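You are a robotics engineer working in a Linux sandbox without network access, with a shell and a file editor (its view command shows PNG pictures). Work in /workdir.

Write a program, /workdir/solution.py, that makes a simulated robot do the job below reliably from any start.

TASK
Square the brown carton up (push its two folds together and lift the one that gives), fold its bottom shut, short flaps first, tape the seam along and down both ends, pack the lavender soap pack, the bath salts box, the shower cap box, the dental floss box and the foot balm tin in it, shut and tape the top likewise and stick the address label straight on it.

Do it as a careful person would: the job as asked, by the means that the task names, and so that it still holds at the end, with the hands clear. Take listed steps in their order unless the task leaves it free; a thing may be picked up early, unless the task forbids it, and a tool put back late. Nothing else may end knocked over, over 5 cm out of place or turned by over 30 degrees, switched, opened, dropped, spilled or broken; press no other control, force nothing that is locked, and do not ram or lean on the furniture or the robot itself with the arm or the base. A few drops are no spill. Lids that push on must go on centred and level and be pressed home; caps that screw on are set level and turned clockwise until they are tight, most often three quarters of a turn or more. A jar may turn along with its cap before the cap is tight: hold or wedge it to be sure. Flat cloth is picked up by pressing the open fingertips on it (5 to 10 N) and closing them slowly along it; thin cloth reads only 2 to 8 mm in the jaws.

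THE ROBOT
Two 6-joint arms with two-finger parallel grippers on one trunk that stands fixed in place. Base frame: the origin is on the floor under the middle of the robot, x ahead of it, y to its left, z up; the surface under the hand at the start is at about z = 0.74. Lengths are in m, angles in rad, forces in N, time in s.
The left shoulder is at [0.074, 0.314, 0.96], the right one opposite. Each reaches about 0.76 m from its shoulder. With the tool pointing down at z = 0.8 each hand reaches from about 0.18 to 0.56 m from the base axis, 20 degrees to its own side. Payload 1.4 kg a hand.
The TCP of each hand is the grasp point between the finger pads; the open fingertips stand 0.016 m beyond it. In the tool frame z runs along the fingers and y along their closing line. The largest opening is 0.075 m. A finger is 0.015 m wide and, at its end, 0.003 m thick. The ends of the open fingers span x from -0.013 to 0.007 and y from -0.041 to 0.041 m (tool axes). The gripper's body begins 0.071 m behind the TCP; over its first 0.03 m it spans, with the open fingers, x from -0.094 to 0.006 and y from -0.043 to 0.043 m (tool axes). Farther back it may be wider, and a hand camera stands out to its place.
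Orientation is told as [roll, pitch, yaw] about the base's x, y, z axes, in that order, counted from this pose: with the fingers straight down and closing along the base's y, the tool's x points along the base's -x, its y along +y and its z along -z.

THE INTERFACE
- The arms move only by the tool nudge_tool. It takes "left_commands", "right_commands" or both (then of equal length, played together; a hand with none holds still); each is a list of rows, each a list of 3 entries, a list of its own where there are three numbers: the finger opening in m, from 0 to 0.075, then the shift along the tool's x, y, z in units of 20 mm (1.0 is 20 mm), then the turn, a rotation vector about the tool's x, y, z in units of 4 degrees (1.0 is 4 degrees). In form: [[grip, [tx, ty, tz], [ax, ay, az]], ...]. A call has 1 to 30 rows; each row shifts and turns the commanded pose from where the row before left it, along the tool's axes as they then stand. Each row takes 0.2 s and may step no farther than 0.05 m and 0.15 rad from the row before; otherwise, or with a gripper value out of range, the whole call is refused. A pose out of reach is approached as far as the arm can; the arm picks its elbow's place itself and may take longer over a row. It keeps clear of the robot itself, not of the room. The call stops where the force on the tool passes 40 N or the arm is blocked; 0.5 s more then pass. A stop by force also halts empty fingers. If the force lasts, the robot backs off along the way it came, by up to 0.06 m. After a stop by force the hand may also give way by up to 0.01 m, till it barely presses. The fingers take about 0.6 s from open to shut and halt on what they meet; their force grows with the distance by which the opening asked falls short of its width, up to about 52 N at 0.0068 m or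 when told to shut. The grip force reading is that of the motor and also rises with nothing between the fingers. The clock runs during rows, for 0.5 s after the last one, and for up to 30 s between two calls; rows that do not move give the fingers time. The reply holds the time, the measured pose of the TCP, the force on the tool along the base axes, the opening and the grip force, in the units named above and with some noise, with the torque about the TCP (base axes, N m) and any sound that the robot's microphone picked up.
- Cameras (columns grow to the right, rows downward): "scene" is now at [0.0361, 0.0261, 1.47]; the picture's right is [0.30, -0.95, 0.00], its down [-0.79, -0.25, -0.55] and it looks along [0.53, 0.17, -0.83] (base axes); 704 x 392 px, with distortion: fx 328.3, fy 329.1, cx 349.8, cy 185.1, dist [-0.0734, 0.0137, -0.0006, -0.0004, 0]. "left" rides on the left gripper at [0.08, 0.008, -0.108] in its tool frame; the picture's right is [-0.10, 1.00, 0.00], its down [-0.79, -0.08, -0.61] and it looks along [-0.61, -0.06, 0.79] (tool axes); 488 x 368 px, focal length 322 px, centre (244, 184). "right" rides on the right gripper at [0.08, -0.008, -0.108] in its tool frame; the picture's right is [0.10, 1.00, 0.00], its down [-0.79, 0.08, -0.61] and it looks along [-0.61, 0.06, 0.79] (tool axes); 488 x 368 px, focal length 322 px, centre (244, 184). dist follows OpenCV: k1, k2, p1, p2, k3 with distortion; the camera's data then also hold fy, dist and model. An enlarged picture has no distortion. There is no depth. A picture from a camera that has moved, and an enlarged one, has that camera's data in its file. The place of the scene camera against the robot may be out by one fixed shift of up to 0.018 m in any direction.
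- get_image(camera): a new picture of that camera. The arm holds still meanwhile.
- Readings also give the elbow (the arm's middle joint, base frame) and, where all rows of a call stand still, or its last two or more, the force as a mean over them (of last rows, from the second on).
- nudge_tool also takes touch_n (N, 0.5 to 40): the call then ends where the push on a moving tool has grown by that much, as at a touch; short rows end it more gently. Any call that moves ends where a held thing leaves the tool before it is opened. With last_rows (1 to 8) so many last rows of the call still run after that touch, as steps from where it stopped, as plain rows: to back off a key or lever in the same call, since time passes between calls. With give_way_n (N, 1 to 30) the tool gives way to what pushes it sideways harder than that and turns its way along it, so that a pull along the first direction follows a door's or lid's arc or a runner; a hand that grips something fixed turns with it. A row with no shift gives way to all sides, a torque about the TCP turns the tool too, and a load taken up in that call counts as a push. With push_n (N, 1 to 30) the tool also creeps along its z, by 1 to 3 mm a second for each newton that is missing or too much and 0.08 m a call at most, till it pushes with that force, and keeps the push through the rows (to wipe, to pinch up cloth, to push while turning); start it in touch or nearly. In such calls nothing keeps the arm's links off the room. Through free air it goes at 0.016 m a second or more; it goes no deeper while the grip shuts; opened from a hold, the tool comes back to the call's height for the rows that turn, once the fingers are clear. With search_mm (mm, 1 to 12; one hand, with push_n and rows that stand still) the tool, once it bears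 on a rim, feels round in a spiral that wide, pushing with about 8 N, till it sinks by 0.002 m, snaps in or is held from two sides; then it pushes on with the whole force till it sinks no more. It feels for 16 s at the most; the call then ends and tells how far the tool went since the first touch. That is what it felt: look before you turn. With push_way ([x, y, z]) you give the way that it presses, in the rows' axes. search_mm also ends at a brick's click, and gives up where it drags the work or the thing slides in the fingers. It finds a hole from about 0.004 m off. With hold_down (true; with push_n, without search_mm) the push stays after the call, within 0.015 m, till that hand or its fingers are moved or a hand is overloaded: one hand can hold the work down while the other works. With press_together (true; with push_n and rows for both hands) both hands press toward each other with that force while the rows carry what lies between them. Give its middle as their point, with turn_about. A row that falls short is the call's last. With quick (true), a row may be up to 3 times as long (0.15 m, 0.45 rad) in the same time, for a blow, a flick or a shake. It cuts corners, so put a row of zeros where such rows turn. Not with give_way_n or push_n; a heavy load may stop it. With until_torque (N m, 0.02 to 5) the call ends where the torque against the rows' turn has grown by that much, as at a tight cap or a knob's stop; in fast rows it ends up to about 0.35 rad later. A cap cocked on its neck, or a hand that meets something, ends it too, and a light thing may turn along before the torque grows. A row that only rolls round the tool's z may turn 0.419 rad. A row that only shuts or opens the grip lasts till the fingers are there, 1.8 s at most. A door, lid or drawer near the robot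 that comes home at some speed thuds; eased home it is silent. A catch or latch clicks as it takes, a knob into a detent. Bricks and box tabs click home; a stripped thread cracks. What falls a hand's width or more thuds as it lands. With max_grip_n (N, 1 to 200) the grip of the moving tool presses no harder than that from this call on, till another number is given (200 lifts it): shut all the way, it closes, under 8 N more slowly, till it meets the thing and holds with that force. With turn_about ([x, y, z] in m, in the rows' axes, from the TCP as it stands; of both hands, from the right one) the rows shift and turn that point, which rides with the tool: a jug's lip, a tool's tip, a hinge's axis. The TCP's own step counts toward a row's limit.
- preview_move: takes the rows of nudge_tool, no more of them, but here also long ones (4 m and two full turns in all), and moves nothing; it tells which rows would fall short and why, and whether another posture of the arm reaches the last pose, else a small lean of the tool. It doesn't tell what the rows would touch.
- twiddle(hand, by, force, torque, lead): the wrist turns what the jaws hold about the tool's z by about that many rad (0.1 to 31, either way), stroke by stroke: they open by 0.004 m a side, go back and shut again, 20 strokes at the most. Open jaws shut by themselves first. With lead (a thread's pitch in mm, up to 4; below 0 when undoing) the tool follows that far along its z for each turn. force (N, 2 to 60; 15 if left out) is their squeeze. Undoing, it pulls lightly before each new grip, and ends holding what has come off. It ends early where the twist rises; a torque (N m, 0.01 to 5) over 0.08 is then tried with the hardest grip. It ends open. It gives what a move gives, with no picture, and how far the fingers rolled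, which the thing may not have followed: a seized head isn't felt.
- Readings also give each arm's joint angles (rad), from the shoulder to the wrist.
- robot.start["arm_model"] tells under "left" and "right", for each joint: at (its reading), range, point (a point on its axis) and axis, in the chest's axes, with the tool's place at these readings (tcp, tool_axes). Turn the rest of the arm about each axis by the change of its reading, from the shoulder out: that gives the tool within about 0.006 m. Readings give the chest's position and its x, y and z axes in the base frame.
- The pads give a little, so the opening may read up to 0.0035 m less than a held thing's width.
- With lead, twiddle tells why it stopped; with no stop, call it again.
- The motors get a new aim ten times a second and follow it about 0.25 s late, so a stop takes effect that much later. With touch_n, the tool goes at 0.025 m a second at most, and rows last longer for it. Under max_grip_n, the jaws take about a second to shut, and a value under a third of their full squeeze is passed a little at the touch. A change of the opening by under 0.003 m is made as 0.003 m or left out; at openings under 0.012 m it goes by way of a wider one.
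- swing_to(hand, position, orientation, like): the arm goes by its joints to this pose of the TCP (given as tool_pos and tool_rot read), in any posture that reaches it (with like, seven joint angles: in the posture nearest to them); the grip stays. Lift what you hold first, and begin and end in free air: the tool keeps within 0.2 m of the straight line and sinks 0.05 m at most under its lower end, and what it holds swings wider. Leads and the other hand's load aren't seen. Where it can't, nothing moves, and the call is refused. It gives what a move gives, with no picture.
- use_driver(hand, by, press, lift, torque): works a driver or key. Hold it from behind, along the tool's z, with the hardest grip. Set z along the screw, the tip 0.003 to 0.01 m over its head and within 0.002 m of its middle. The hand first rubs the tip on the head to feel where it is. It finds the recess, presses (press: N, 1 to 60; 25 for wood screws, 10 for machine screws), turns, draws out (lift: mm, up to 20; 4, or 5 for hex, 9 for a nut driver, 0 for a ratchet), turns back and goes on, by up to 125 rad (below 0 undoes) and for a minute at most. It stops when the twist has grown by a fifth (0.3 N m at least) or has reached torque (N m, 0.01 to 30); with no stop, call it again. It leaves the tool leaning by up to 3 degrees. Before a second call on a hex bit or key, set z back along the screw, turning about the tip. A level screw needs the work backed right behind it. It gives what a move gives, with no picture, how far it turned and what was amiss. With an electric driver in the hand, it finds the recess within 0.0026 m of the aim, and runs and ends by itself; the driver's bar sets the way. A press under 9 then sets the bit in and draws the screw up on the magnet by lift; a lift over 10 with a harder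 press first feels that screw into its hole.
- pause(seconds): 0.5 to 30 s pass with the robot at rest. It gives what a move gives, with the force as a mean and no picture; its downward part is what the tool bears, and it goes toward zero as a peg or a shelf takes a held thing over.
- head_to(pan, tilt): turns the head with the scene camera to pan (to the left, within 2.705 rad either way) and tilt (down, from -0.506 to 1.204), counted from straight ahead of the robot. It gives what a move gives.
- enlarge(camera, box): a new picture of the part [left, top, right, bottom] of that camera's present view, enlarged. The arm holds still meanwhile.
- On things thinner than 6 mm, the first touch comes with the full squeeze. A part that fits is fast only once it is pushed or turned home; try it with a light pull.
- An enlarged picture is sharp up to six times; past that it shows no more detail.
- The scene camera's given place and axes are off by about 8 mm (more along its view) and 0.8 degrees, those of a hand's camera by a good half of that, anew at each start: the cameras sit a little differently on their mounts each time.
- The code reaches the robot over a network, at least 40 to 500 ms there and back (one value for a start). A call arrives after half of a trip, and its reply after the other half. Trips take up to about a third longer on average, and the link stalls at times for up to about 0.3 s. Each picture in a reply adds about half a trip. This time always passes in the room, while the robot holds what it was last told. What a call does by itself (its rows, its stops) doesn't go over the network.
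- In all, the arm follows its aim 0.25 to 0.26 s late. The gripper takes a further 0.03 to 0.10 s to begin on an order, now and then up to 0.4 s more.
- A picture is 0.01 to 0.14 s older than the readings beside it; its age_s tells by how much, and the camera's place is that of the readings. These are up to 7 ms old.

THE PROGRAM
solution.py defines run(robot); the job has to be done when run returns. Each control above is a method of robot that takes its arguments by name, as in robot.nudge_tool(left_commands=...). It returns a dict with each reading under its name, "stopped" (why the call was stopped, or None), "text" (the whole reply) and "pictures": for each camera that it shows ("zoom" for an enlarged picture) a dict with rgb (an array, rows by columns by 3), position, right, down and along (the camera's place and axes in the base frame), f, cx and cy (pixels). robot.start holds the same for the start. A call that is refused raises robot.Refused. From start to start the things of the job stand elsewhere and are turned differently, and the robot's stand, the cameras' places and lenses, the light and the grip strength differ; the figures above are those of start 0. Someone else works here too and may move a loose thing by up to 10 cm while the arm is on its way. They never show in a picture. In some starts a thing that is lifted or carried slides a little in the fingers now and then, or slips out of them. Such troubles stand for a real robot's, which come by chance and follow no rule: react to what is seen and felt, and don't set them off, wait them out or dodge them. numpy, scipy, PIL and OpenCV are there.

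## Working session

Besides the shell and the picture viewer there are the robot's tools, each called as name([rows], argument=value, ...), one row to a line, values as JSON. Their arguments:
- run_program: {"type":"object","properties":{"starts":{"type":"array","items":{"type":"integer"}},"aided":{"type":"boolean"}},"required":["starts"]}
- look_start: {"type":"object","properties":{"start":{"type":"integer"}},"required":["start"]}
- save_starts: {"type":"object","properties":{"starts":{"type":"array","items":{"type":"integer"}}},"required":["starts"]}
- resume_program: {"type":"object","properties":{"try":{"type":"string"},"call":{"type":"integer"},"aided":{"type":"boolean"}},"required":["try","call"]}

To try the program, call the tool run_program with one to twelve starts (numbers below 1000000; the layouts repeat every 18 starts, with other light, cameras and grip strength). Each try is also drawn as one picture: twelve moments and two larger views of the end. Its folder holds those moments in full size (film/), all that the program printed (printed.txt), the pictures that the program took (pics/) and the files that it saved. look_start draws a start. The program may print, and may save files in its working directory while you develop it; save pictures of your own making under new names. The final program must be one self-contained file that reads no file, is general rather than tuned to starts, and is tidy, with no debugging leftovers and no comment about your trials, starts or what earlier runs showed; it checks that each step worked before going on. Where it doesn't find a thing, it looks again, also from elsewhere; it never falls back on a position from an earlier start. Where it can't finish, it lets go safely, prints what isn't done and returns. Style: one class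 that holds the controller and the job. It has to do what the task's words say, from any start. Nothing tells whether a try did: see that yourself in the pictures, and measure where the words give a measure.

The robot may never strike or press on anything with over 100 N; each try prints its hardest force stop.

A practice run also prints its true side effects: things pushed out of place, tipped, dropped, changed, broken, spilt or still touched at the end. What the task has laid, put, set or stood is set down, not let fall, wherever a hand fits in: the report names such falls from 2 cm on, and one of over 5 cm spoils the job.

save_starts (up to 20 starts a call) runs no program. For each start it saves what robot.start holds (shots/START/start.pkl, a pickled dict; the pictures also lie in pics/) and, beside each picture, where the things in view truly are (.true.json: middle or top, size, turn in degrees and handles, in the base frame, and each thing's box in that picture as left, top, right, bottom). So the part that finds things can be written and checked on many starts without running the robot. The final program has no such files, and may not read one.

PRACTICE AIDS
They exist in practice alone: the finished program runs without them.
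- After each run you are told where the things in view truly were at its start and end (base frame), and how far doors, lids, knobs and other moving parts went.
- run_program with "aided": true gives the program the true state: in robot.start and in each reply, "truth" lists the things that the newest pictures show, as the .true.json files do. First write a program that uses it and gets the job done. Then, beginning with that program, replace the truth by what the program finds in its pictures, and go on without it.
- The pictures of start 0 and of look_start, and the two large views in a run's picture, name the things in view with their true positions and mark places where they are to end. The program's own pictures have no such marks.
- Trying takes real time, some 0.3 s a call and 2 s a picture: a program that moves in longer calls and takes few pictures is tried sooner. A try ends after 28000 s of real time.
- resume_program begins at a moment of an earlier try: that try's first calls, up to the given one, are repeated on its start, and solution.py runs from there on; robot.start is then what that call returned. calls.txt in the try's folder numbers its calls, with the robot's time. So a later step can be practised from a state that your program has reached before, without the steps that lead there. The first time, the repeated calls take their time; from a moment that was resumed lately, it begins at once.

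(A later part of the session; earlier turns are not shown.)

```bash
cd /workdir && wc -l src/*.py
```

```text
   690 src/a_head.py
   301 src/b_motion.py
   188 src/c_finding.py
   246 src/c_vision.py
   270 src/d_square.py
    99 src/e_fold.py
   345 src/e_move.py
   328 src/f_tape.py
   185 src/g_pack.py
    85 src/h_label.py
    51 src/w_job.py
    95 src/x_dev.py
  2883 total
```

```bash
cd /workdir && cat src/f_tape.py
```

```text
    # ---------------------------------------------------------------- carrying things

    def take(self, hand, name, grasp, opening):
        """Comes down on a thing that lies on the table, grips it and lifts it."""
        self.travel(hand, lifted(self.things[name] @ grasp, HOVER), opening)
        if not self.still_there(name, hand):
            raise Trouble(f'the {name} has been moved')
        goal = self.things[name] @ grasp
        self.follow(hand, lifted(goal, HOVER * vec(1, 0.8, 0.6, 0.4, 0.22, 0.1, 0.03, 0)))
        self.grip(hand, 0, max_grip_n=GOODS_GRIP if name in GOODS else 200)
        self.carried[hand] = name, grasp, max(self.state[hand + '_grip_width'], 0.017)
        self.check_grip(hand)
        self.homes.setdefault(name, self.things[name])
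        del self.room[name]
        self.held[hand] = balls_of(grasp, self.sizes.get(name))
        self.load[hand] = np.r_[Z, 0, 0, 0] if name in GOODS else np.r_[3.4 * Z, apply(inv(grasp), (0.02, 0, 0.028))]
        self.move(hand, raised(goal, 0.08), 0.015)
        self.check_grip(hand)

    def holding(self, hand):
        name, _, width = self.carried[hand]
        return width - (0.012 if name in GOODS else 0.002) < self.state[hand + '_grip_width'] < (0.072 if name in GOODS else 0.026)

    def check_grip(self, hand):
        if not self.holding(hand):
            raise Trouble(f'the {self.carried[hand][0]} is not between the fingers')

    def release(self, hand, opening):
        self.grip(hand, opening)
        self.carried[hand] = self.held[hand] = self.load[hand] = None

    def lay(self, hand, spot):
        """Sets what the hand carries down on the table."""
        name, grasp, _ = self.carried[hand]
        self.travel(hand, raised(spot @ grasp, 0.05))
        self.move(hand, raised(spot @ grasp, 0.002), 0.01)
        self.load[hand] = None
        self.move(hand, spot @ grasp)
        self.check_grip(hand)
        self.release(hand, min(self.state[hand + '_grip_width'] + 0.038, OPEN))
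        self.put(name, spot)
        self.move(hand, raised(spot @ grasp, 0.08))

    # ---------------------------------------------------------------- the tape gun

    def carrying_rate(self, spot, along, tilt):
        ways = joined(*(around(T @ carrying(along, tilt)) for T in (self.things['gun'], spot)))
        room = self.rate('right', ways, ('tips', 'gun'), opening=0.06, other=False)
        return np.minimum(room, 0.018) - (0.1 * np.abs(along + 0.062) + 1e-4 * np.abs(tilt - 20))[:, 0]

    def move_gun(self, spot):
        """Takes the gun to another place on the table and makes sure that it lies there."""
        choice, rate = self.search(lambda *choice: self.carrying_rate(spot, *choice), CARRYING_RANGES)
        print('!carry', np.round(choice, 3), r1([rate]))
        self.take('right', 'gun', carrying(*choice), 0.06)
        self.lay('right', spot)
        self.park('right')
        change = inv(spot) @ self.find('gun')
        if np.linalg.norm(place(change)) > 0.025 or abs(yaw_of(change)) > 12:
            raise Trouble('the tape gun does not lie where it should')

    def taking_rate(self, spot):
        return self.rate('right', around(spot @ TAPING), ('tips', 'gun'), opening=0.06, other=False)

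    def turning_place(self):
        """A free place where the gun can be laid down with the one grasp and taken with the other."""
        carton, = placed(self.carton, [self.hull()])

        def rating(x, y, yaw, *choice):
            spot = flat_pose(x, y, yaw)
            points = apply(spot, GUN_BALLS[:, :3])
            gaps = np.min([self.free_space(points, ('gun',)), self.on_table(points).min((-1, -2)),
                           block_distance(carton, points).min((-1, -2))], 0)
            room = np.minimum(self.taking_rate(spot), gaps - 0.02)
            return np.minimum(room, 0.018) + self.carrying_rate(spot, *choice) - 0.05 * points[..., 1].max((-1, -2))

        choice, rate = self.search(rating, [(0.25, 0.65), (-0.7, -0.25), (-130, 130)] + CARRYING_RANGES, 0.05)
        print('!park', np.round(choice, 3), r1([rate]))
        return flat_pose(*choice[:3])

    def taping_poses(self, carton, press_x, press_tilt, hold_x, azimuth, tilt, spin):
        """The seam, and where the left hand first presses the flaps shut and later holds the carton down."""
        seam = seam_of(carton)
        return seam, pressing(seam, press_x, 0, 0, press_tilt), pressing(seam, hold_x, 0.052, azimuth, tilt, spin)

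    def taping_rate(self, shunned, carton, first, second, change_x, third, fourth, last, *left):
        seam, press, hold = self.taping_poses(carton, *left)
        box = [block((-0.1135, -0.0785, -0.2), (0.1135, 0.0785, 0), seam)]
        keys = [(0.15, -TAIL, first)] * 2 + [(ROLLED, 0.02, first), (0.105, 0.012, second), (change_x, 0.012, third),
                                             (-0.1135, 0.012, fourth), (-ROLLED, -LAST_TAIL, last),
                                             (-ROLLED - 0.015, -LAST_TAIL, CUTTING)]
        gun = gun_at(seam, *glide(keys, (1, 1, 1, 2, 3, 1, 2))) @ TAPING
        presses, holds = raised(press, vec(0, 0.08)), joined(hold, lifted(hold))
        options = dict(ignore=('gun',), opening=HANDLE_WIDTH, held=balls_of(TAPING))
        holding = inverse('left', holds)[0]
        room = np.min([self.rate('left', joined(presses, holds), ('tips', 'gun'), -SHUTTING * Z, opening=0.05,
                                 other=False, more=box),
                       self.rate('right', gun[:, :5], other=inverse('left', press)[0], **options),
                       self.rate('right', gun[:, 4:5], other=holding[:, 1:], **options),
                       self.rate('right', gun[:, 4:], other=holding[:, :1], **options),
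                       self.rate('right', gun[:, 7:9], push=roller_push(seam, vec(-2, ALONG_WALL), vec(-ALONG_TOP, -2)), other=False,
                                 **options)], 0)
        along = vec(0, -6, -3, 0, 0, 0, 0, -2, 6, 6, 0)
        pushes = roller_push(seam, along, vec(0, 0, -6, -8, -8, -8, -8, -8, -2, 0, 0))
        for left_pose, force, part in ((press, SHUTTING, slice(5)), (hold, HOLD_DOWN, slice(4, None))):
            gap = commanded_gap(left_pose, counter_push(seam, along[part], force), gun[:, part], pushes[..., part, :])
            room = np.minimum(room, gap - 0.018)
        if not self.packed:
            corners = [self.corner_rate('right', carton @ spun(Y, 180), wall, end) for wall in (FRONT, BACK) for end in (-1, 1)]
            room = np.minimum(room, np.max(corners, 0) + 0.004)
        awkward = 0.2 * np.maximum(0.43 - carton[..., 0, 3], 0) + 5e-4 * np.maximum(np.abs(wrap(yaw_of(carton) + 47, 180)) - 18, 0)
        awkward = awkward + 0.06 * edgewise(hold)
        for other in shunned:
            away = np.linalg.norm(place(carton - other), axis=-1) + 0.005 * np.abs(wrap(yaw_of(carton) - yaw_of(other), 180))
            awkward = awkward + 0.2 * np.maximum(0.1 - away, 0)
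        return np.minimum(room, 0.016) - (awkward + 3e-5 * (left[1] + left[4] + np.abs(first - 92))
                                          + 1e-5 * (np.abs(first - second) + np.abs(second - third)))[:, 0]

    def roller(self, seam):
        return apply(inv(seam) @ self.tool('right') @ inv(TAPING), ROLLER)

    def roll(self, seam, point, pitch, push, steered):
        """Takes the roller on to a point in the seam's frame with a push, which the left hand helps the carton to bear.

        The roller is steered across the seam and in the given further ways.
        """
        start, goal = self.rolling[:7], np.r_[point, push, pitch]
        stages = int(np.ceil(max(*np.abs(goal - start) / np.r_[[0.012] * 3, [1.5] * 3, 7], 1)))
        gains = 0.4 * Y + 0.6 * np.abs(steered)
        for stage in range(1, stages + 1):
            miss = np.clip(self.rolling[:3] - self.roller(seam), -0.012, 0.012)
            trim = self.rolling[7:] * np.where(gains + (np.abs(push) < 2), 1, 0.75) + gains * miss
            aim = np.r_[start + (goal - start) * stage / stages, np.clip(trim, -TRIMS, TRIMS)]
            values, self.rolling = np.linspace(self.rolling, aim, 4)[1:], aim
            poses = gun_at(seam @ pose(values[:, :3] + values[:, 7:]), 0, 0, values[:, 6]) @ TAPING
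            steps = {'right': self.steps('right', poses, 0, roller_push(seam, values[:, 3], values[:, 5]))}
            if self.bearing:
                steps['left'] = self.steps('left', [self.aimed('left')] * 3, push=counter_push(seam, values[:, 3], self.bearing))
            self.play(steps)
            self.sounds += [(sound, *self.roller(seam)[::2]) for sound in ('rip', 'snap') if sound in self.state['text']]
            self.rollrep(seam)

    def roller_offset(self, seam):
        """How far the roller lies beside the seam. The left hand's camera sees both between its fingers."""
        picture, shares = self.hand_picture('left'), np.linspace(0, 1, 40) ** 1.5
        _, saturation, brightness = colours(picture['rgb'])

        def pixels(near, far):
            return project(picture, apply(seam, vec(-0.08 + 0.19 * shares, near + (far - near) * shares, 0)))

        def darkness(*ends):
            left, middle, right = (sample(brightness, pixels(*ends) + (gap, 0)) for gap in (-4, 0, 4))
            return np.clip(np.minimum(left, right) - middle, 0, 0.25).mean(-1)

        nears, fars = (part.reshape(-1, 1) for part in np.meshgrid(np.arange(-0.008, 0.008, 0.0005), np.arange(-0.02, 0.02, 0.0005)))
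        best = darkness(nears, fars).argmax()
        card = np.median([sample(saturation, pixels(nears[best, None], fars[best]) + (gap, 0)) for gap in (-8, 8)])
        across = np.arange(-0.07, 0.04, 0.001)
        band = project(picture, apply(seam, vec(0.138, fars[best] + across, np.linspace(0.002, 0.016, 10)[:, None])))
        edges = np.correlate((sample(saturation, band) > 1.6 * card).mean(0), np.repeat([-1, 1], 10) / 10, 'same')
        offset = across[10 + edges[10:-10].argmax()] + TAPE_WIDTH / 2
        print('!offset', r1([offset, nears[best, 0], fars[best, 0]]), r1([darkness(nears[best, None], fars[best])[0], edges[10:-10].max()], 100))
        return offset if darkness(nears[best, None], fars[best]) > 0.05 and edges[10:-10].max() > 0.25 else 0.0

    def line_up(self, seam, pitch):
        """Brings the roller to the seam's far end. Gives the line that the hand follows to keep it on the seam."""
        self.travel('right', gun_at(seam, 0.15, 0, pitch) @ TAPING)
        self.scene_picture()
        self.rolling, self.sounds, shift = np.r_[0.15, 0, 0, 0, 0, 0, pitch, 0, 0, 0], [], 0.0
        for _ in range(3):
            self.check_grip('right')
            self.roll(seam, (0.15, -shift, 0), pitch, 0 * X, X + Z)
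            error = self.roller_offset(seam) - self.roller(seam)[1]
            change, shift = error - shift, error
            if abs(shift) > 0.018 + 0.005 * self.failures:
                raise Trouble('the tape gun has shifted in the fingers')
            if abs(change) < 0.006:
                break
        self.rolling[1] += shift
        return seam @ moved(0, -shift, 0)

    def steer_from(self, point):
        """Takes a point as the one to which the roller is steered, without changing the command."""
        self.rolling[7:] += self.rolling[:3] - point
        self.rolling[:3] = point

    def roll_up(self, seam, pitch):
        """Rolls gently up the end wall till the roller sinks in at its edge, and lifts it over so that it cannot jump."""
        level = self.roller(seam)[0]
        for _ in range(16):
            x, _, z = self.roller(seam)
            if x < level - 0.003:
                self.steer_from(vec(x, 0, z))
                break
            self.roll(seam, self.rolling[:3] + 0.003 * Z, pitch, -GENTLY * X, Z)
        else:
            raise Trouble('the tape gun does not get up the wall')
        if x > level - 0.018:
            self.rolling[7] = 0
            self.roll(seam, (x, 0, z), pitch, 0 * X, Z)
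            for x in (x, level - 0.019, level - 0.019):
                self.roll(seam, (x, 0, z + 0.008), pitch, 0 * X, X + Z)
        self.roll(seam, (x, 0, ROLLER_RADIUS), pitch, -ALONG_TOP * Z, X)

    def roll_down(self, seam, pitch):
        """Rolls gently along the top till the roller has dropped round its end."""
        level = self.roller(seam)[2]
        for _ in range(20):
            sunk = level - self.roller(seam)[2]
            if sunk > 0.018:
                return self.steer_from(vec(-ROLLED, 0, level - sunk))
            step = -0.004 * X if sunk < 0.005 else vec(-0.002, 0, -0.003)
            self.roll(seam, self.rolling[:3] + step, pitch, 1.2 * X * (sunk > 0.011) - GENTLY * Z, X * (sunk < 0.005))
        raise Trouble('the tape gun does not get round the corner')

    def flap_left_open(self):
        """Tells whether the left hand's camera sees card where a long flap would be if it stood upright."""
        picture = self.hand_picture('left')
        beside = picture['clear'] * (cv2.dilate(silhouette(picture, self.panels()), np.ones((31, 31))) == 0)
        areas = [beside * (silhouette(picture, [flap]) > 0) for flap in placed(self.carton, carton_panels(90.0)[4:8:2])]
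        print('!open', [(int(area.sum()), round(100 * (picture['card'] * area).sum() / (area.sum() + 500))) for area in areas])
        return any((picture['card'] * area).sum() > 0.27 * (area.sum() + 500) for area in areas)

    def press_shut(self, left):
        """Presses both long flaps down, each with one fingertip of the left hand, and keeps them so."""
        for _ in range(3):
            self.travel('left', raised(self.taping_poses(self.carton, *left)[1], 0.08), OPEN)
            self.glance('left')
            press, rest = self.taping_poses(self.carton, *left)[1], self.flaps[UPPER, ::2].copy()
            if rest.min() < LEAST_CREASE:
                break
            hover = pose(0.048 * Z - self.carton[:3, 1] * FLAP / 2 * np.diff(np.sin(rest * DEG))) @ press
            self.move('left', hover, 0.01)
            self.play({'left': [self.steps('left', [between(hover, press, k)], OPEN - 0.041 * k,
                                           -Z * min(SHUTTING, 2 + 26 * k))[0] for k in np.linspace(0, 1, 14)]})
            self.flaps[UPPER, ::2] = 90
            share, = self.survey([self.scene_picture(place(self.carton), 0.22)], (0.008, 0.008, 0), (0, 0, 3))
            self.rep('shut',0)
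            shut = share > 0.7 and self.state['left_grip_width'] < 0.0365 and (rest.min() > 48 or not self.flap_left_open())
            self.flaps[UPPER, ::2] = rest.clip(52)
            if shut:
                return
            print('?press', share)
            self.follow('left', raised(self.aimed('left'), np.linspace(0, 0.09, 12)))
            self.look_over(8)
        raise Trouble('the long flaps do not go down together')

    def tape(self):
        """Shuts the long flaps and runs one strip of tape up the one end, along the seam and down the other."""
        for wall in (FRONT, BACK):
            if self.flaps[UPPER, wall] < LEAST_CREASE + 2:
                self.crease(wall)
        if self.taking_rate(self.things['gun']) < 0:
            self.move_gun(self.turning_place())
        shunned = []
        while True:
            first, second, change_x, third, fourth, last, *left = self.arrange(partial(self.taping_rate, shunned), TAPING_RANGES, 0.005)
            if self.packed or len(shunned) > 2 or self.can_turn():
                break
            shunned.append(self.carton)
        self.park('left')
        self.take('right', 'gun', TAPING, 0.06)
        self.press_shut(left)
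        seam, _, hold = self.taping_poses(self.carton, *left)
        seam = self.line_up(seam, first)
        try:
            self.bearing = SHUTTING
            self.run_tape(seam, hold, second, change_x, third, fourth, last)
        finally:
            self.lift_gun(seam)
            self.bearing = 0
        self.ease_off('left')
        self.park('left')
        self.lay('right', self.things['gun'])
        self.look_over()
        if not (self.is_shut() and self.taped()):
            raise Trouble('the tape does not cover the seam')

    def taped(self):
        """Tells whether the tape was heard to run unbroken, and the whole seam is more deeply coloured than bare card."""
        seam = seam_of(self.carton)
        picture = self.scene_picture(place(seam), 0.16)
        points = vec(np.linspace(-0.1, 0.1, 21)[:, None], vec(-0.01, 0.01, -0.05, 0.05), 0)
        saturation = sample(colours(picture['rgb'])[1], project(picture, apply(seam, points)))
        print('!taped', r1(saturation[:, :2].min(1) / np.median(saturation[:, 2:]), 10))
        print('!tail', r1(sample(colours(picture['rgb'])[1], project(picture, apply(seam, vec(-.1135, vec(0, .05), -np.arange(.01, .08, .01)[:, None])))).T / np.median(saturation[:, 2:]), 10))
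        tails = {np.sign(x) for sound, x, z in self.sounds if sound == 'rip' and z < -0.03}
        return ((saturation[:, :2] > 1.3 * np.median(saturation[:, 2:])).all() and len(tails) == 2
                and not any(sound == 'snap' and z > -0.03 for sound, x, z in self.sounds))

    def run_tape(self, seam, hold, second, change_x, third, fourth, last):
        first, top, end = self.rolling[6], ROLLER_RADIUS * Z, vec(-ROLLED, 0, -LAST_TAIL)
        self.roll(seam, (0.145, 0, -TAIL), first, 0 * X, X + Z)
        self.roll(seam, (ROLLED + 0.002, 0, -TAIL), first, 0 * X, X + Z)
        self.roll(seam, (ROLLED, 0, -TAIL), first, -ALONG_WALL * X, Z)
        self.roll(seam, (ROLLED, 0, -0.018), first, -ALONG_WALL * X, Z)
        if not self.sounds:
            raise Trouble('the tape does not take on the wall')
        self.roll(seam, (ROLLED, 0, -0.012), first, -GENTLY * X, Z)
        self.roll_up(seam, first)
        self.roll(seam, top + 0.08 * X, second, -ALONG_TOP * Z, X)
        self.roll(seam, top + change_x * X, third, -ALONG_TOP * Z, X)
        self.flaps[UPPER, ::2], self.bearing = 90, 0
        self.ease_off('left')
        self.travel('left', lifted(hold), HOLD_OPENING)
        self.press_on('left', hold)
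        self.bearing = HOLD_DOWN
        self.rep('hold',0)
        self.roll(seam, top - 0.08 * X, fourth, -ALONG_TOP * Z, X)
        self.roll(seam, top - 0.094 * X, fourth, -GENTLY * Z, X)
        self.roll_down(seam, fourth)
        self.roll(seam, self.rolling[:3] - 0.012 * Z, fourth, ALONG_WALL * X, Z)
        self.roll(seam, end, last, ALONG_WALL * X, Z)
        for pitch in np.arange(last + 6, CUTTING, 5):
            self.roll(seam, end, pitch, ALONG_WALL * X, Z)
            if 'snap' in self.state['text']:
                break
        self.rep('cut',0)

    def lift_gun(self, seam):
        """Takes the roller off the carton, from wherever it has got to."""
        if not self.holding('right'):
            return
        (x, _, z), pitch = self.rolling[:3], self.rolling[6]
        self.roll(seam, (x, 0, z), pitch, 0 * X, Z)
        self.roll(seam, (x + 0.024 * np.sign(x), 0, z) if z < 0.008 else (x, 0, z + 0.02), pitch, 0 * X, Z)
        self.move('right', raised(self.aimed('right'), min(0.05 - z, 0.1)), 0.012)
```

```bash
cd /workdir && cat src/w_job.py
```

```text
    # ---------------------------------------------------------------- the job

    def let_go(self):
        """Sets down what the hands carry, opens them and takes them clear."""
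        taken = [carried[0] for carried in self.carried.values() if carried]
        for hand in HANDS:
            with suppress(Trouble, self.robot.Refused):
                if self.carried[hand] and self.holding(hand):
                    self.lay(hand, self.things[self.carried[hand][0]])
                self.release(hand, min(self.state[hand + '_grip_width'] + 0.022, OPEN))
                if self.clearance(hand, self.aim[hand], more=self.panels()) < 0.02:
                    ways = [self.aimed(hand) @ moved(0, 0, -0.05), raised(self.aimed(hand), 0.05)]
                    self.move(hand, max(ways, key=lambda T: min(inverse(hand, T)[1], 0)), 0.012)
                self.park(hand)
        if self.shear != FLAT:
            with suppress(Trouble):
                self.look_over(10, 4)
        for name in taken:
            with suppress(Trouble):
                if name not in GOODS or not self.lies_in_carton(name):
                    self.find(name)

    def shutting(self, end, peak):
        return [(f'folding the short flaps of the {end}', self.fold_short_flaps, peak),
                (f'folding the front flap of the {end}', self.crease, FRONT),
                (f'folding the back flap of the {end}', self.crease, BACK), (f'taping the {end}', self.tape)]

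    def work(self):
        """Does the steps in their order. A step that goes wrong is tried again."""
        steps = [('finding the things', self.look_round),
                 ('laying the tape gun ready', lambda: self.move_gun(self.turning_place())),
                 ('squaring the carton up', self.square_up), *self.shutting('bottom', 150),
                 ('turning the carton over', self.turn_over),
                 *((f'packing the {name}', self.pack, name) for row in ROWS for name in row), *self.shutting('top', 138),
                 ('laying the label on', self.stick_label), ('pressing the label', self.press_label),
                 ('putting the tape gun back', lambda: self.move_gun(self.homes['gun']))]
        for number, (name, step, *arguments) in enumerate(steps):
            if self.dstep(number, name): continue
            for self.failures in range(7):
                try:
                    step(*arguments)
                    break
                except (Trouble, self.robot.Refused) as trouble:
                    reason = trouble
                    self.dtrouble(trouble)
                    self.let_go()
            else:
                print(f'Not done, because {reason}:', ', '.join(name for name, *_ in steps[number:]))
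                return
        print('The carton is packed, taped and labelled.')
```

```bash
cd /workdir && cat src/b_motion.py
```

```text
class Packer:
    """Controls the two arms and does the packing job."""

    def __init__(self, robot):
        self.robot = robot
        self.state = dict(robot.start)
        self.random = np.random.default_rng(0)
        self.room = {'robot': [PLATE, MAST], 'table': [block((-1, -2, 0), (2, 2, TABLE))]}
        self.table, self.overview, self.failures = None, None, 0
        self.rolling, self.sounds, self.bearing = None, [], 0
        self.things, self.homes, self.packed, self.sizes, self.weight = {}, {}, {}, dict(GOODS), 1.0
        self.carton, self.shear, self.flaps, self.stands = None, FLAT, np.zeros((2, 4)), []
        self.opening = {hand: self.state[hand + '_grip_width'] for hand in HANDS}
        self.carried, self.held, self.load = (dict.fromkeys(HANDS) for _ in range(3))
        self.errors = {'scene': np.zeros(6), 'left': np.zeros(12), 'right': np.zeros(12)}
        self.mounts = {hand: inv(self.read_pose(hand)) @ camera_pose(self.state['pictures'][hand]) for hand in HANDS}
        self.trims = {hand: np.zeros(6) for hand in HANDS}
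        self.aim, self.command, self.lead = {}, {}, {hand: np.zeros(6) for hand in HANDS}
        for hand in HANDS:
            self.restart(hand)

    # ---------------------------------------------------------------- arm control

    def read_pose(self, hand):
        axes = Rotation.from_euler('xyz', self.state[hand + '_tool_rot']).as_matrix() @ DOWN
        return pose(self.state[hand + '_tool_pos'], axes)

    def joint_error(self, hand):
        """How far the links truly stand from what the motors read: fixed offsets and the first joint's play."""
        return self.errors[hand][:6] + self.trims[hand] - vec(0.6 * self.lead[hand][0], 0, 0, 0, 0, 0)

    def trim(self, hand, errors):
        """Sets the further joint errors that hold in the present posture."""
        self.aim[hand], self.trims[hand] = self.aim[hand] + errors - self.trims[hand], errors

    def joints(self, hand):
        return inverse(hand, self.read_pose(hand))[0] + self.joint_error(hand)

    def tool(self, hand):
        return forward(hand, self.joints(hand))

    def tip(self, hand):
        return apply(self.tool(hand), Z * TIP)

    def aimed(self, hand):
        return forward(hand, self.aim[hand])

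    def force(self, hand, point=Z * TIP):
        """The force on a point of the tool, from how far each joint is bent away from its command."""
        q = inverse(hand, self.read_pose(hand))[0]
        points, axes, tcp, R = chain(hand, q)
        bent = q - inverse(hand, self.command[hand])[0] + self.lead[hand] + bend_for(hand, q, self.load[hand])
        levers = np.cross(axes, tcp + R @ point - points) / (STIFFNESS * FRICTION_LEAD)[:, None]
        return np.linalg.lstsq(levers, bent / FRICTION_LEAD, rcond=None)[0]

    def restart(self, hand):
        """Takes the measured pose as the commanded one, as the robot does after a stop."""
        self.command[hand] = self.read_pose(hand)
        self.aim[hand], self.lead[hand] = self.joints(hand), np.zeros(6)

    def synchronise(self, hand):
        """Tells the robot the commanded pose outright, since rows only add to it. The hand has to be in free air."""
        T = self.command[hand]
        angles = Rotation.from_matrix(T[:3, :3] @ DOWN).as_euler('xyz')
        self.state.update(self.robot.swing_to(hand=hand, position=place(T).tolist(), orientation=angles.tolist(),
                                              like=self.state[hand + '_joint angles']))

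    def rows_for(self, hand, steps):
        """Rows for steps of (joint angles, opening, force to push with), with friction and load fed forward."""
        rows = []
        for q, opening, push in steps:
            change = q - self.aim[hand]
            self.lead[hand] = np.clip(self.lead[hand] + 6 * change, -FRICTION_LEAD, FRICTION_LEAD)
            bend = bend_for(hand, q, push) + bend_for(hand, q, self.load[hand])
            motors = q - self.joint_error(hand) + self.lead[hand] + bend
            goal = forward(hand, np.clip(motors, Q_MIN + 0.01, Q_MAX - 0.01))
            parts = []
            for T in line(self.command[hand], goal, 0.049, 0.148):
                step = inv(self.command[hand]) @ T
                parts.append([float(np.clip(opening, 0, OPEN)), (step[:3, 3] / 0.02).tolist(),
                              (rotvec(step[:3, :3]) / (4 * DEG)).tolist()])
                self.command[hand] = T
            rows.append(parts)
            self.aim[hand], self.opening[hand] = q, opening
        return rows

    def play(self, steps, **options):
        """Plays joint steps for one hand or both together."""
        count = max(map(len, steps.values()))
        parts = {hand: self.rows_for(hand, s + s[-1:] * (count - len(s))) for hand, s in steps.items()}
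        self.dcheck()
        rows = {hand: [] for hand in steps}
        for k in range(count):
            longest = max(len(parts[hand][k]) for hand in steps)
            for hand in steps:
                part = parts[hand][k]
                rows[hand] += part + [[part[-1][0], [0, 0, 0], [0, 0, 0]]] * (longest - len(part))
        for first in range(0, max(map(len, rows.values())), 30):
            commands = {hand + '_commands': r[first:first + 30] for hand, r in rows.items()}
            self.state.update(self.robot.nudge_tool(**commands, **options))
            self.dwatch()
            if self.state['stopped']:
                for hand in HANDS:
                    self.restart(hand)
                raise Trouble(f"the arm was stopped: {self.state['stopped']}")

    def steps(self, hand, poses, opening=None, push=None):
        q, margin = inverse(hand, np.array(poses))
        if margin.min() < -0.15:
            raise Trouble(f'the {hand} hand cannot reach that far')
        pushes = push if np.ndim(push) == 2 else [push] * len(q)
        return [(one, self.opening[hand] if opening is None else opening, push) for one, push in zip(q, pushes)]

    def follow(self, hand, poses, opening=None, push=None, **options):
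        self.play({hand: self.steps(hand, poses, opening, push)}, **options)

    def grip(self, hand, opening, **options):
        self.follow(hand, [self.aimed(hand)] * 2, opening, **options)

    def move(self, hand, goal, step=0.02, opening=None, push=None, **options):
        """Moves one hand in a straight line."""
        self.follow(hand, line(self.aimed(hand), goal, step), opening, push, **options)

    # ---------------------------------------------------------------- way finding

    def clearance(self, hand, q, ignore=(), opening=None, other=True, more=(), held=None):
        """Least distance of the arm at joint angles (..., 6) from the room, from more blocks and from the other arm."""
        shape = self.opening[hand] if opening is None else opening, self.held[hand] if held is None else held
        centres, radii = arm_balls(hand, q, *shape)
        centres, least = centres.astype(np.float32), np.full(centres.shape[:-2], 1.0)
        if 'tips' in ignore:
            centres, radii = np.delete(centres, FINGERTIPS, -2), np.delete(radii, FINGERTIPS)
        for name, blocks in {**self.room, 'more': more}.items():
            first = 4 if name == 'robot' else 0
            for obstacle in () if name in ignore else blocks:
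                least = np.minimum(least, (block_distance(obstacle, centres[..., first:, :]) - radii[first:]).min(-1))
        read = forward(hand, q - self.errors[hand][:6])
        for obstacle, guards in GUARDED:
            least = np.minimum(least, (block_distance(obstacle, apply(read, guards[:, :3])) - guards[:, 3]).min(-1))
        least = np.minimum(least, ball_gap(centres[..., 16:, :], radii[16:], centres[..., :10, :], radii[:10]) + 0.01)
        if other is not False:
            mate = OTHER[hand]
            other = self.aim[mate] if other is True else other
            truly = ball_gap(centres, radii, *arm_balls(mate, other, self.opening[mate], self.held[mate]))
            as_read = ball_gap(*arm_balls(hand, q - self.errors[hand][:6], shape[0]),
                               *arm_balls(mate, other - self.errors[mate][:6], self.opening[mate]))
            least = np.minimum(least, np.minimum(truly, as_read + 0.002) - 0.01)
        return least

    def rate(self, hand, ways, ignore=('tips',), push=None, **options):
        """How much room each of some ways (..., poses, 4, 4) leaves: to obstacles, and to joint limits (a tenth)."""
        q, margin = inverse(hand, ways)
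        room = np.minimum(margin / 10, self.clearance(hand, q, ignore, **options))
        if push is not None:
            q = q + bend_for(hand, q, push)
            limits = np.minimum(q - Q_MIN, Q_MAX - q).min(-1) / 10
            options.update(more=(), held=np.empty((0, 4)))
            room = np.minimum(np.minimum(room, limits), self.clearance(hand, q, set(self.room) - {'robot'}, **options))
        return room.min(-1)

    def free_space(self, points, ignore=()):
        """How far points (..., poses, n, 3) stay from the things on the table."""
        return np.min([block_distance(obstacle, points).min((-1, -2)) for name, blocks in self.room.items()
                       for obstacle in blocks if name != 'table' and name not in ignore], 0)

    def search(self, rating, ranges, enough=-np.inf):
        """The numbers within their ranges that rate best, and that rate. It tries anew while that is not enough.

        Clouds of random trials move toward their best members and shrink; the worse half is dropped now and then.
        """
        low, high = np.array(ranges, float).T
        best, best_rate = None, -np.inf

        def rated(trials):
            nonlocal best, best_rate
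            numbers = low + trials.reshape(-1, len(low)) * (high - low)
            rates = rating(*numbers.T[..., None])
            if rates.max() > best_rate:
                best, best_rate = numbers[rates.argmax()], rates.max()
            return rates.reshape(trials.shape[:-1])

        for _ in range(3):
            trials = self.random.random((3, 192, len(low)))
            middles = np.vstack(trials)[np.argsort(-np.concatenate([rated(part) for part in trials]))[:12], None]
            spreads = np.full(middles.shape, 0.18)
            for k in range(6 + len(low)):
                size = 192 // len(middles)
                trials = np.clip(middles + spreads * self.random.normal(size=(len(middles), size, len(low))), 0, 1)
                rates = rated(trials)
                elite = np.take_along_axis(trials, np.argsort(-rates)[:, :size // 5, None], 1)
                weights = np.log((size // 5 + 0.5) / np.arange(1, size // 5 + 1))[None]
                weights /= weights.sum()
                spreads = np.sqrt(0.6 * spreads ** 2 + 0.4 * weights @ (elite - middles) ** 2)
                middles = weights @ elite
                if (k + 1) % (2 + len(low) // 6) == 0:
                    kept = np.argsort(-rates.max(1))[:max(len(middles) // 2, 1)]
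                    middles, spreads = middles[kept], spreads[kept]
            if best_rate >= enough:
                break
        return best, best_rate

    def demand(self, rate, purpose):
        if rate < -0.006 - 0.001 * self.failures:
            raise Trouble(f'there is no room to {purpose}')

    def way_out(self, hand, q, ignore):
        """Joint angles that lead as directly as can be from a tight place to where there is room."""
        way = [q]
        while len(way) < 7 and (room := self.clearance(hand, way[-1], ignore)) < 0.03:
            trials = way[-1] + vec(0.015, 0.03, 0.045)[:, None, None] * unit(self.random.normal(size=(400, 6))) / SWEEPS
            within = np.minimum(trials - Q_MIN, Q_MAX - trials).min(-1) > 0.02
            gains = (self.clearance(hand, trials, ignore) - room) * within / vec(1, 2, 3)[:, None]
            best = gains.min(0).argmax()
            if gains[:, best].min() < 0.0008:
                break
            way.append(trials[-1, best])
        return way

    def plan(self, hand, start, goal, ignore=(), gap=0.025):
        """A way through joint space that keeps clear of everything (two trees grown toward each other)."""
        ends = np.array([start, goal])
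        end_gaps = np.minimum(self.clearance(hand, ends, ignore), gap) - 0.002

        def free(a, b):
            count = int(np.abs((b - a) * SWEEPS).max() / 0.02) + 2
            q = np.linspace(a, b, count)
            away = np.abs((q[:, None] - ends) * SWEEPS).max(-1)
            needed = np.minimum((end_gaps + 0.08 * away).min(-1), gap)
            return all((self.clearance(hand, q[i::3], ignore) >= needed[i::3]).all() for i in range(min(3, count)))

        if free(start, goal):
            return [start, goal]
        trees = [([start], [None]), ([goal], [None])]
        low = np.maximum(ends.min(0) - 0.9, Q_MIN + vec(.1, .1, .5, .1, .1, .1))
        high = np.minimum(ends.max(0) + 0.9, Q_MAX - 0.1)

        def nearest(tree, q):
            return int(np.linalg.norm((np.array(tree[0]) - q) * SWEEPS, axis=1).argmin())

        def branch(tree, i):
            return [] if i is None else branch(tree, tree[1][i]) + [tree[0][i]]

        for attempt in range(1500):
            tree, mate = trees[attempt % 2], trees[1 - attempt % 2]
            wish = self.random.uniform(low, high)
            i = nearest(tree, wish)
            reach = wish - tree[0][i]
            new = tree[0][i] + reach * min(1, self.random.uniform(0.05, 0.4) / np.linalg.norm(reach * SWEEPS))
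            if not free(tree[0][i], new):
                continue
            tree[0].append(new)
            tree[1].append(i)
            j = nearest(mate, new)
            if free(new, mate[0][j]):
                way = branch(tree, len(tree[0]) - 1) + branch(mate, j)[::-1]
                way = way[::-1] if attempt % 2 else way
                for _ in range(25):
                    if len(way) > 2:
                        a, b = sorted(self.random.choice(len(way) - 1, 2, replace=False))
                        p, q = (way[k] + (way[k + 1] - way[k]) * self.random.random() for k in (a, b))
                        if free(p, q):
                            way = way[:a + 1] + [p, q] + way[b + 1:]
                return way
        if gap < 0.005:
            raise Trouble(f'there is no free way for the {hand} arm')
        return self.plan(hand, start, goal, ignore, gap / 2)

    def travel(self, hand, goal, opening=None, ignore=(), pace=1.0):
        """Takes the hand to a pose through free air."""
        q, margin = inverse(hand, goal)
        if margin < -0.1:
            raise Trouble(f'the {hand} hand cannot reach that far')
        q, opening = np.clip(q, Q_MIN + 0.02, Q_MAX - 0.02), self.opening[hand] if opening is None else opening
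        self.trim(hand, np.zeros(6))
        for _ in range(3):
            self.opening[hand] = max(opening, self.opening[hand])
            self.room['carton'] = self.panels()
            try:
                out, back = self.way_out(hand, self.aim[hand], ignore), self.way_out(hand, q, ignore)
                way = out[:-1] + self.plan(hand, out[-1], back[-1], ignore) + back[-2::-1]
            finally:
                del self.room['carton']
            fine = np.vstack([np.linspace(a, b, 40) for a, b in zip(way, way[1:])])
            _, _, tcp, R = chain(hand, fine)
            rows = np.r_[0, np.cumsum(np.maximum(np.linalg.norm(np.diff(tcp, axis=0), axis=1) / 0.04,
                                                 np.linalg.norm(np.diff(R, axis=0), axis=(1, 2)) / 0.18))] / pace
            marks = rows[-1] - np.r_[np.linspace(rows[-1], 1, int(rows[-1]) + 1)[1:], 0.4, 0.1, 0]
            path = np.column_stack([np.interp(marks, rows, column) for column in fine.T])
            self.play({hand: [(one, opening, None) for one in path]})
            miss = np.abs((self.joints(hand) - q) / FRICTION_LEAD).max()
            print('~', r1((self.joints(hand) - q) / FRICTION_LEAD, 1), end='') if miss > 2.5 else 0
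            if miss < 9:
                if miss > 3.5:
                    with suppress(self.robot.Refused):
                        self.synchronise(hand)
                    print('~~', r1((self.joints(hand) - q) / FRICTION_LEAD, 1), end='')
                return
            print('?desync', hand, r1(self.joints(hand) - q))
            self.restart(hand)
            self.synchronise(hand)
        raise Trouble(f'the {hand} arm does not follow its command')
```

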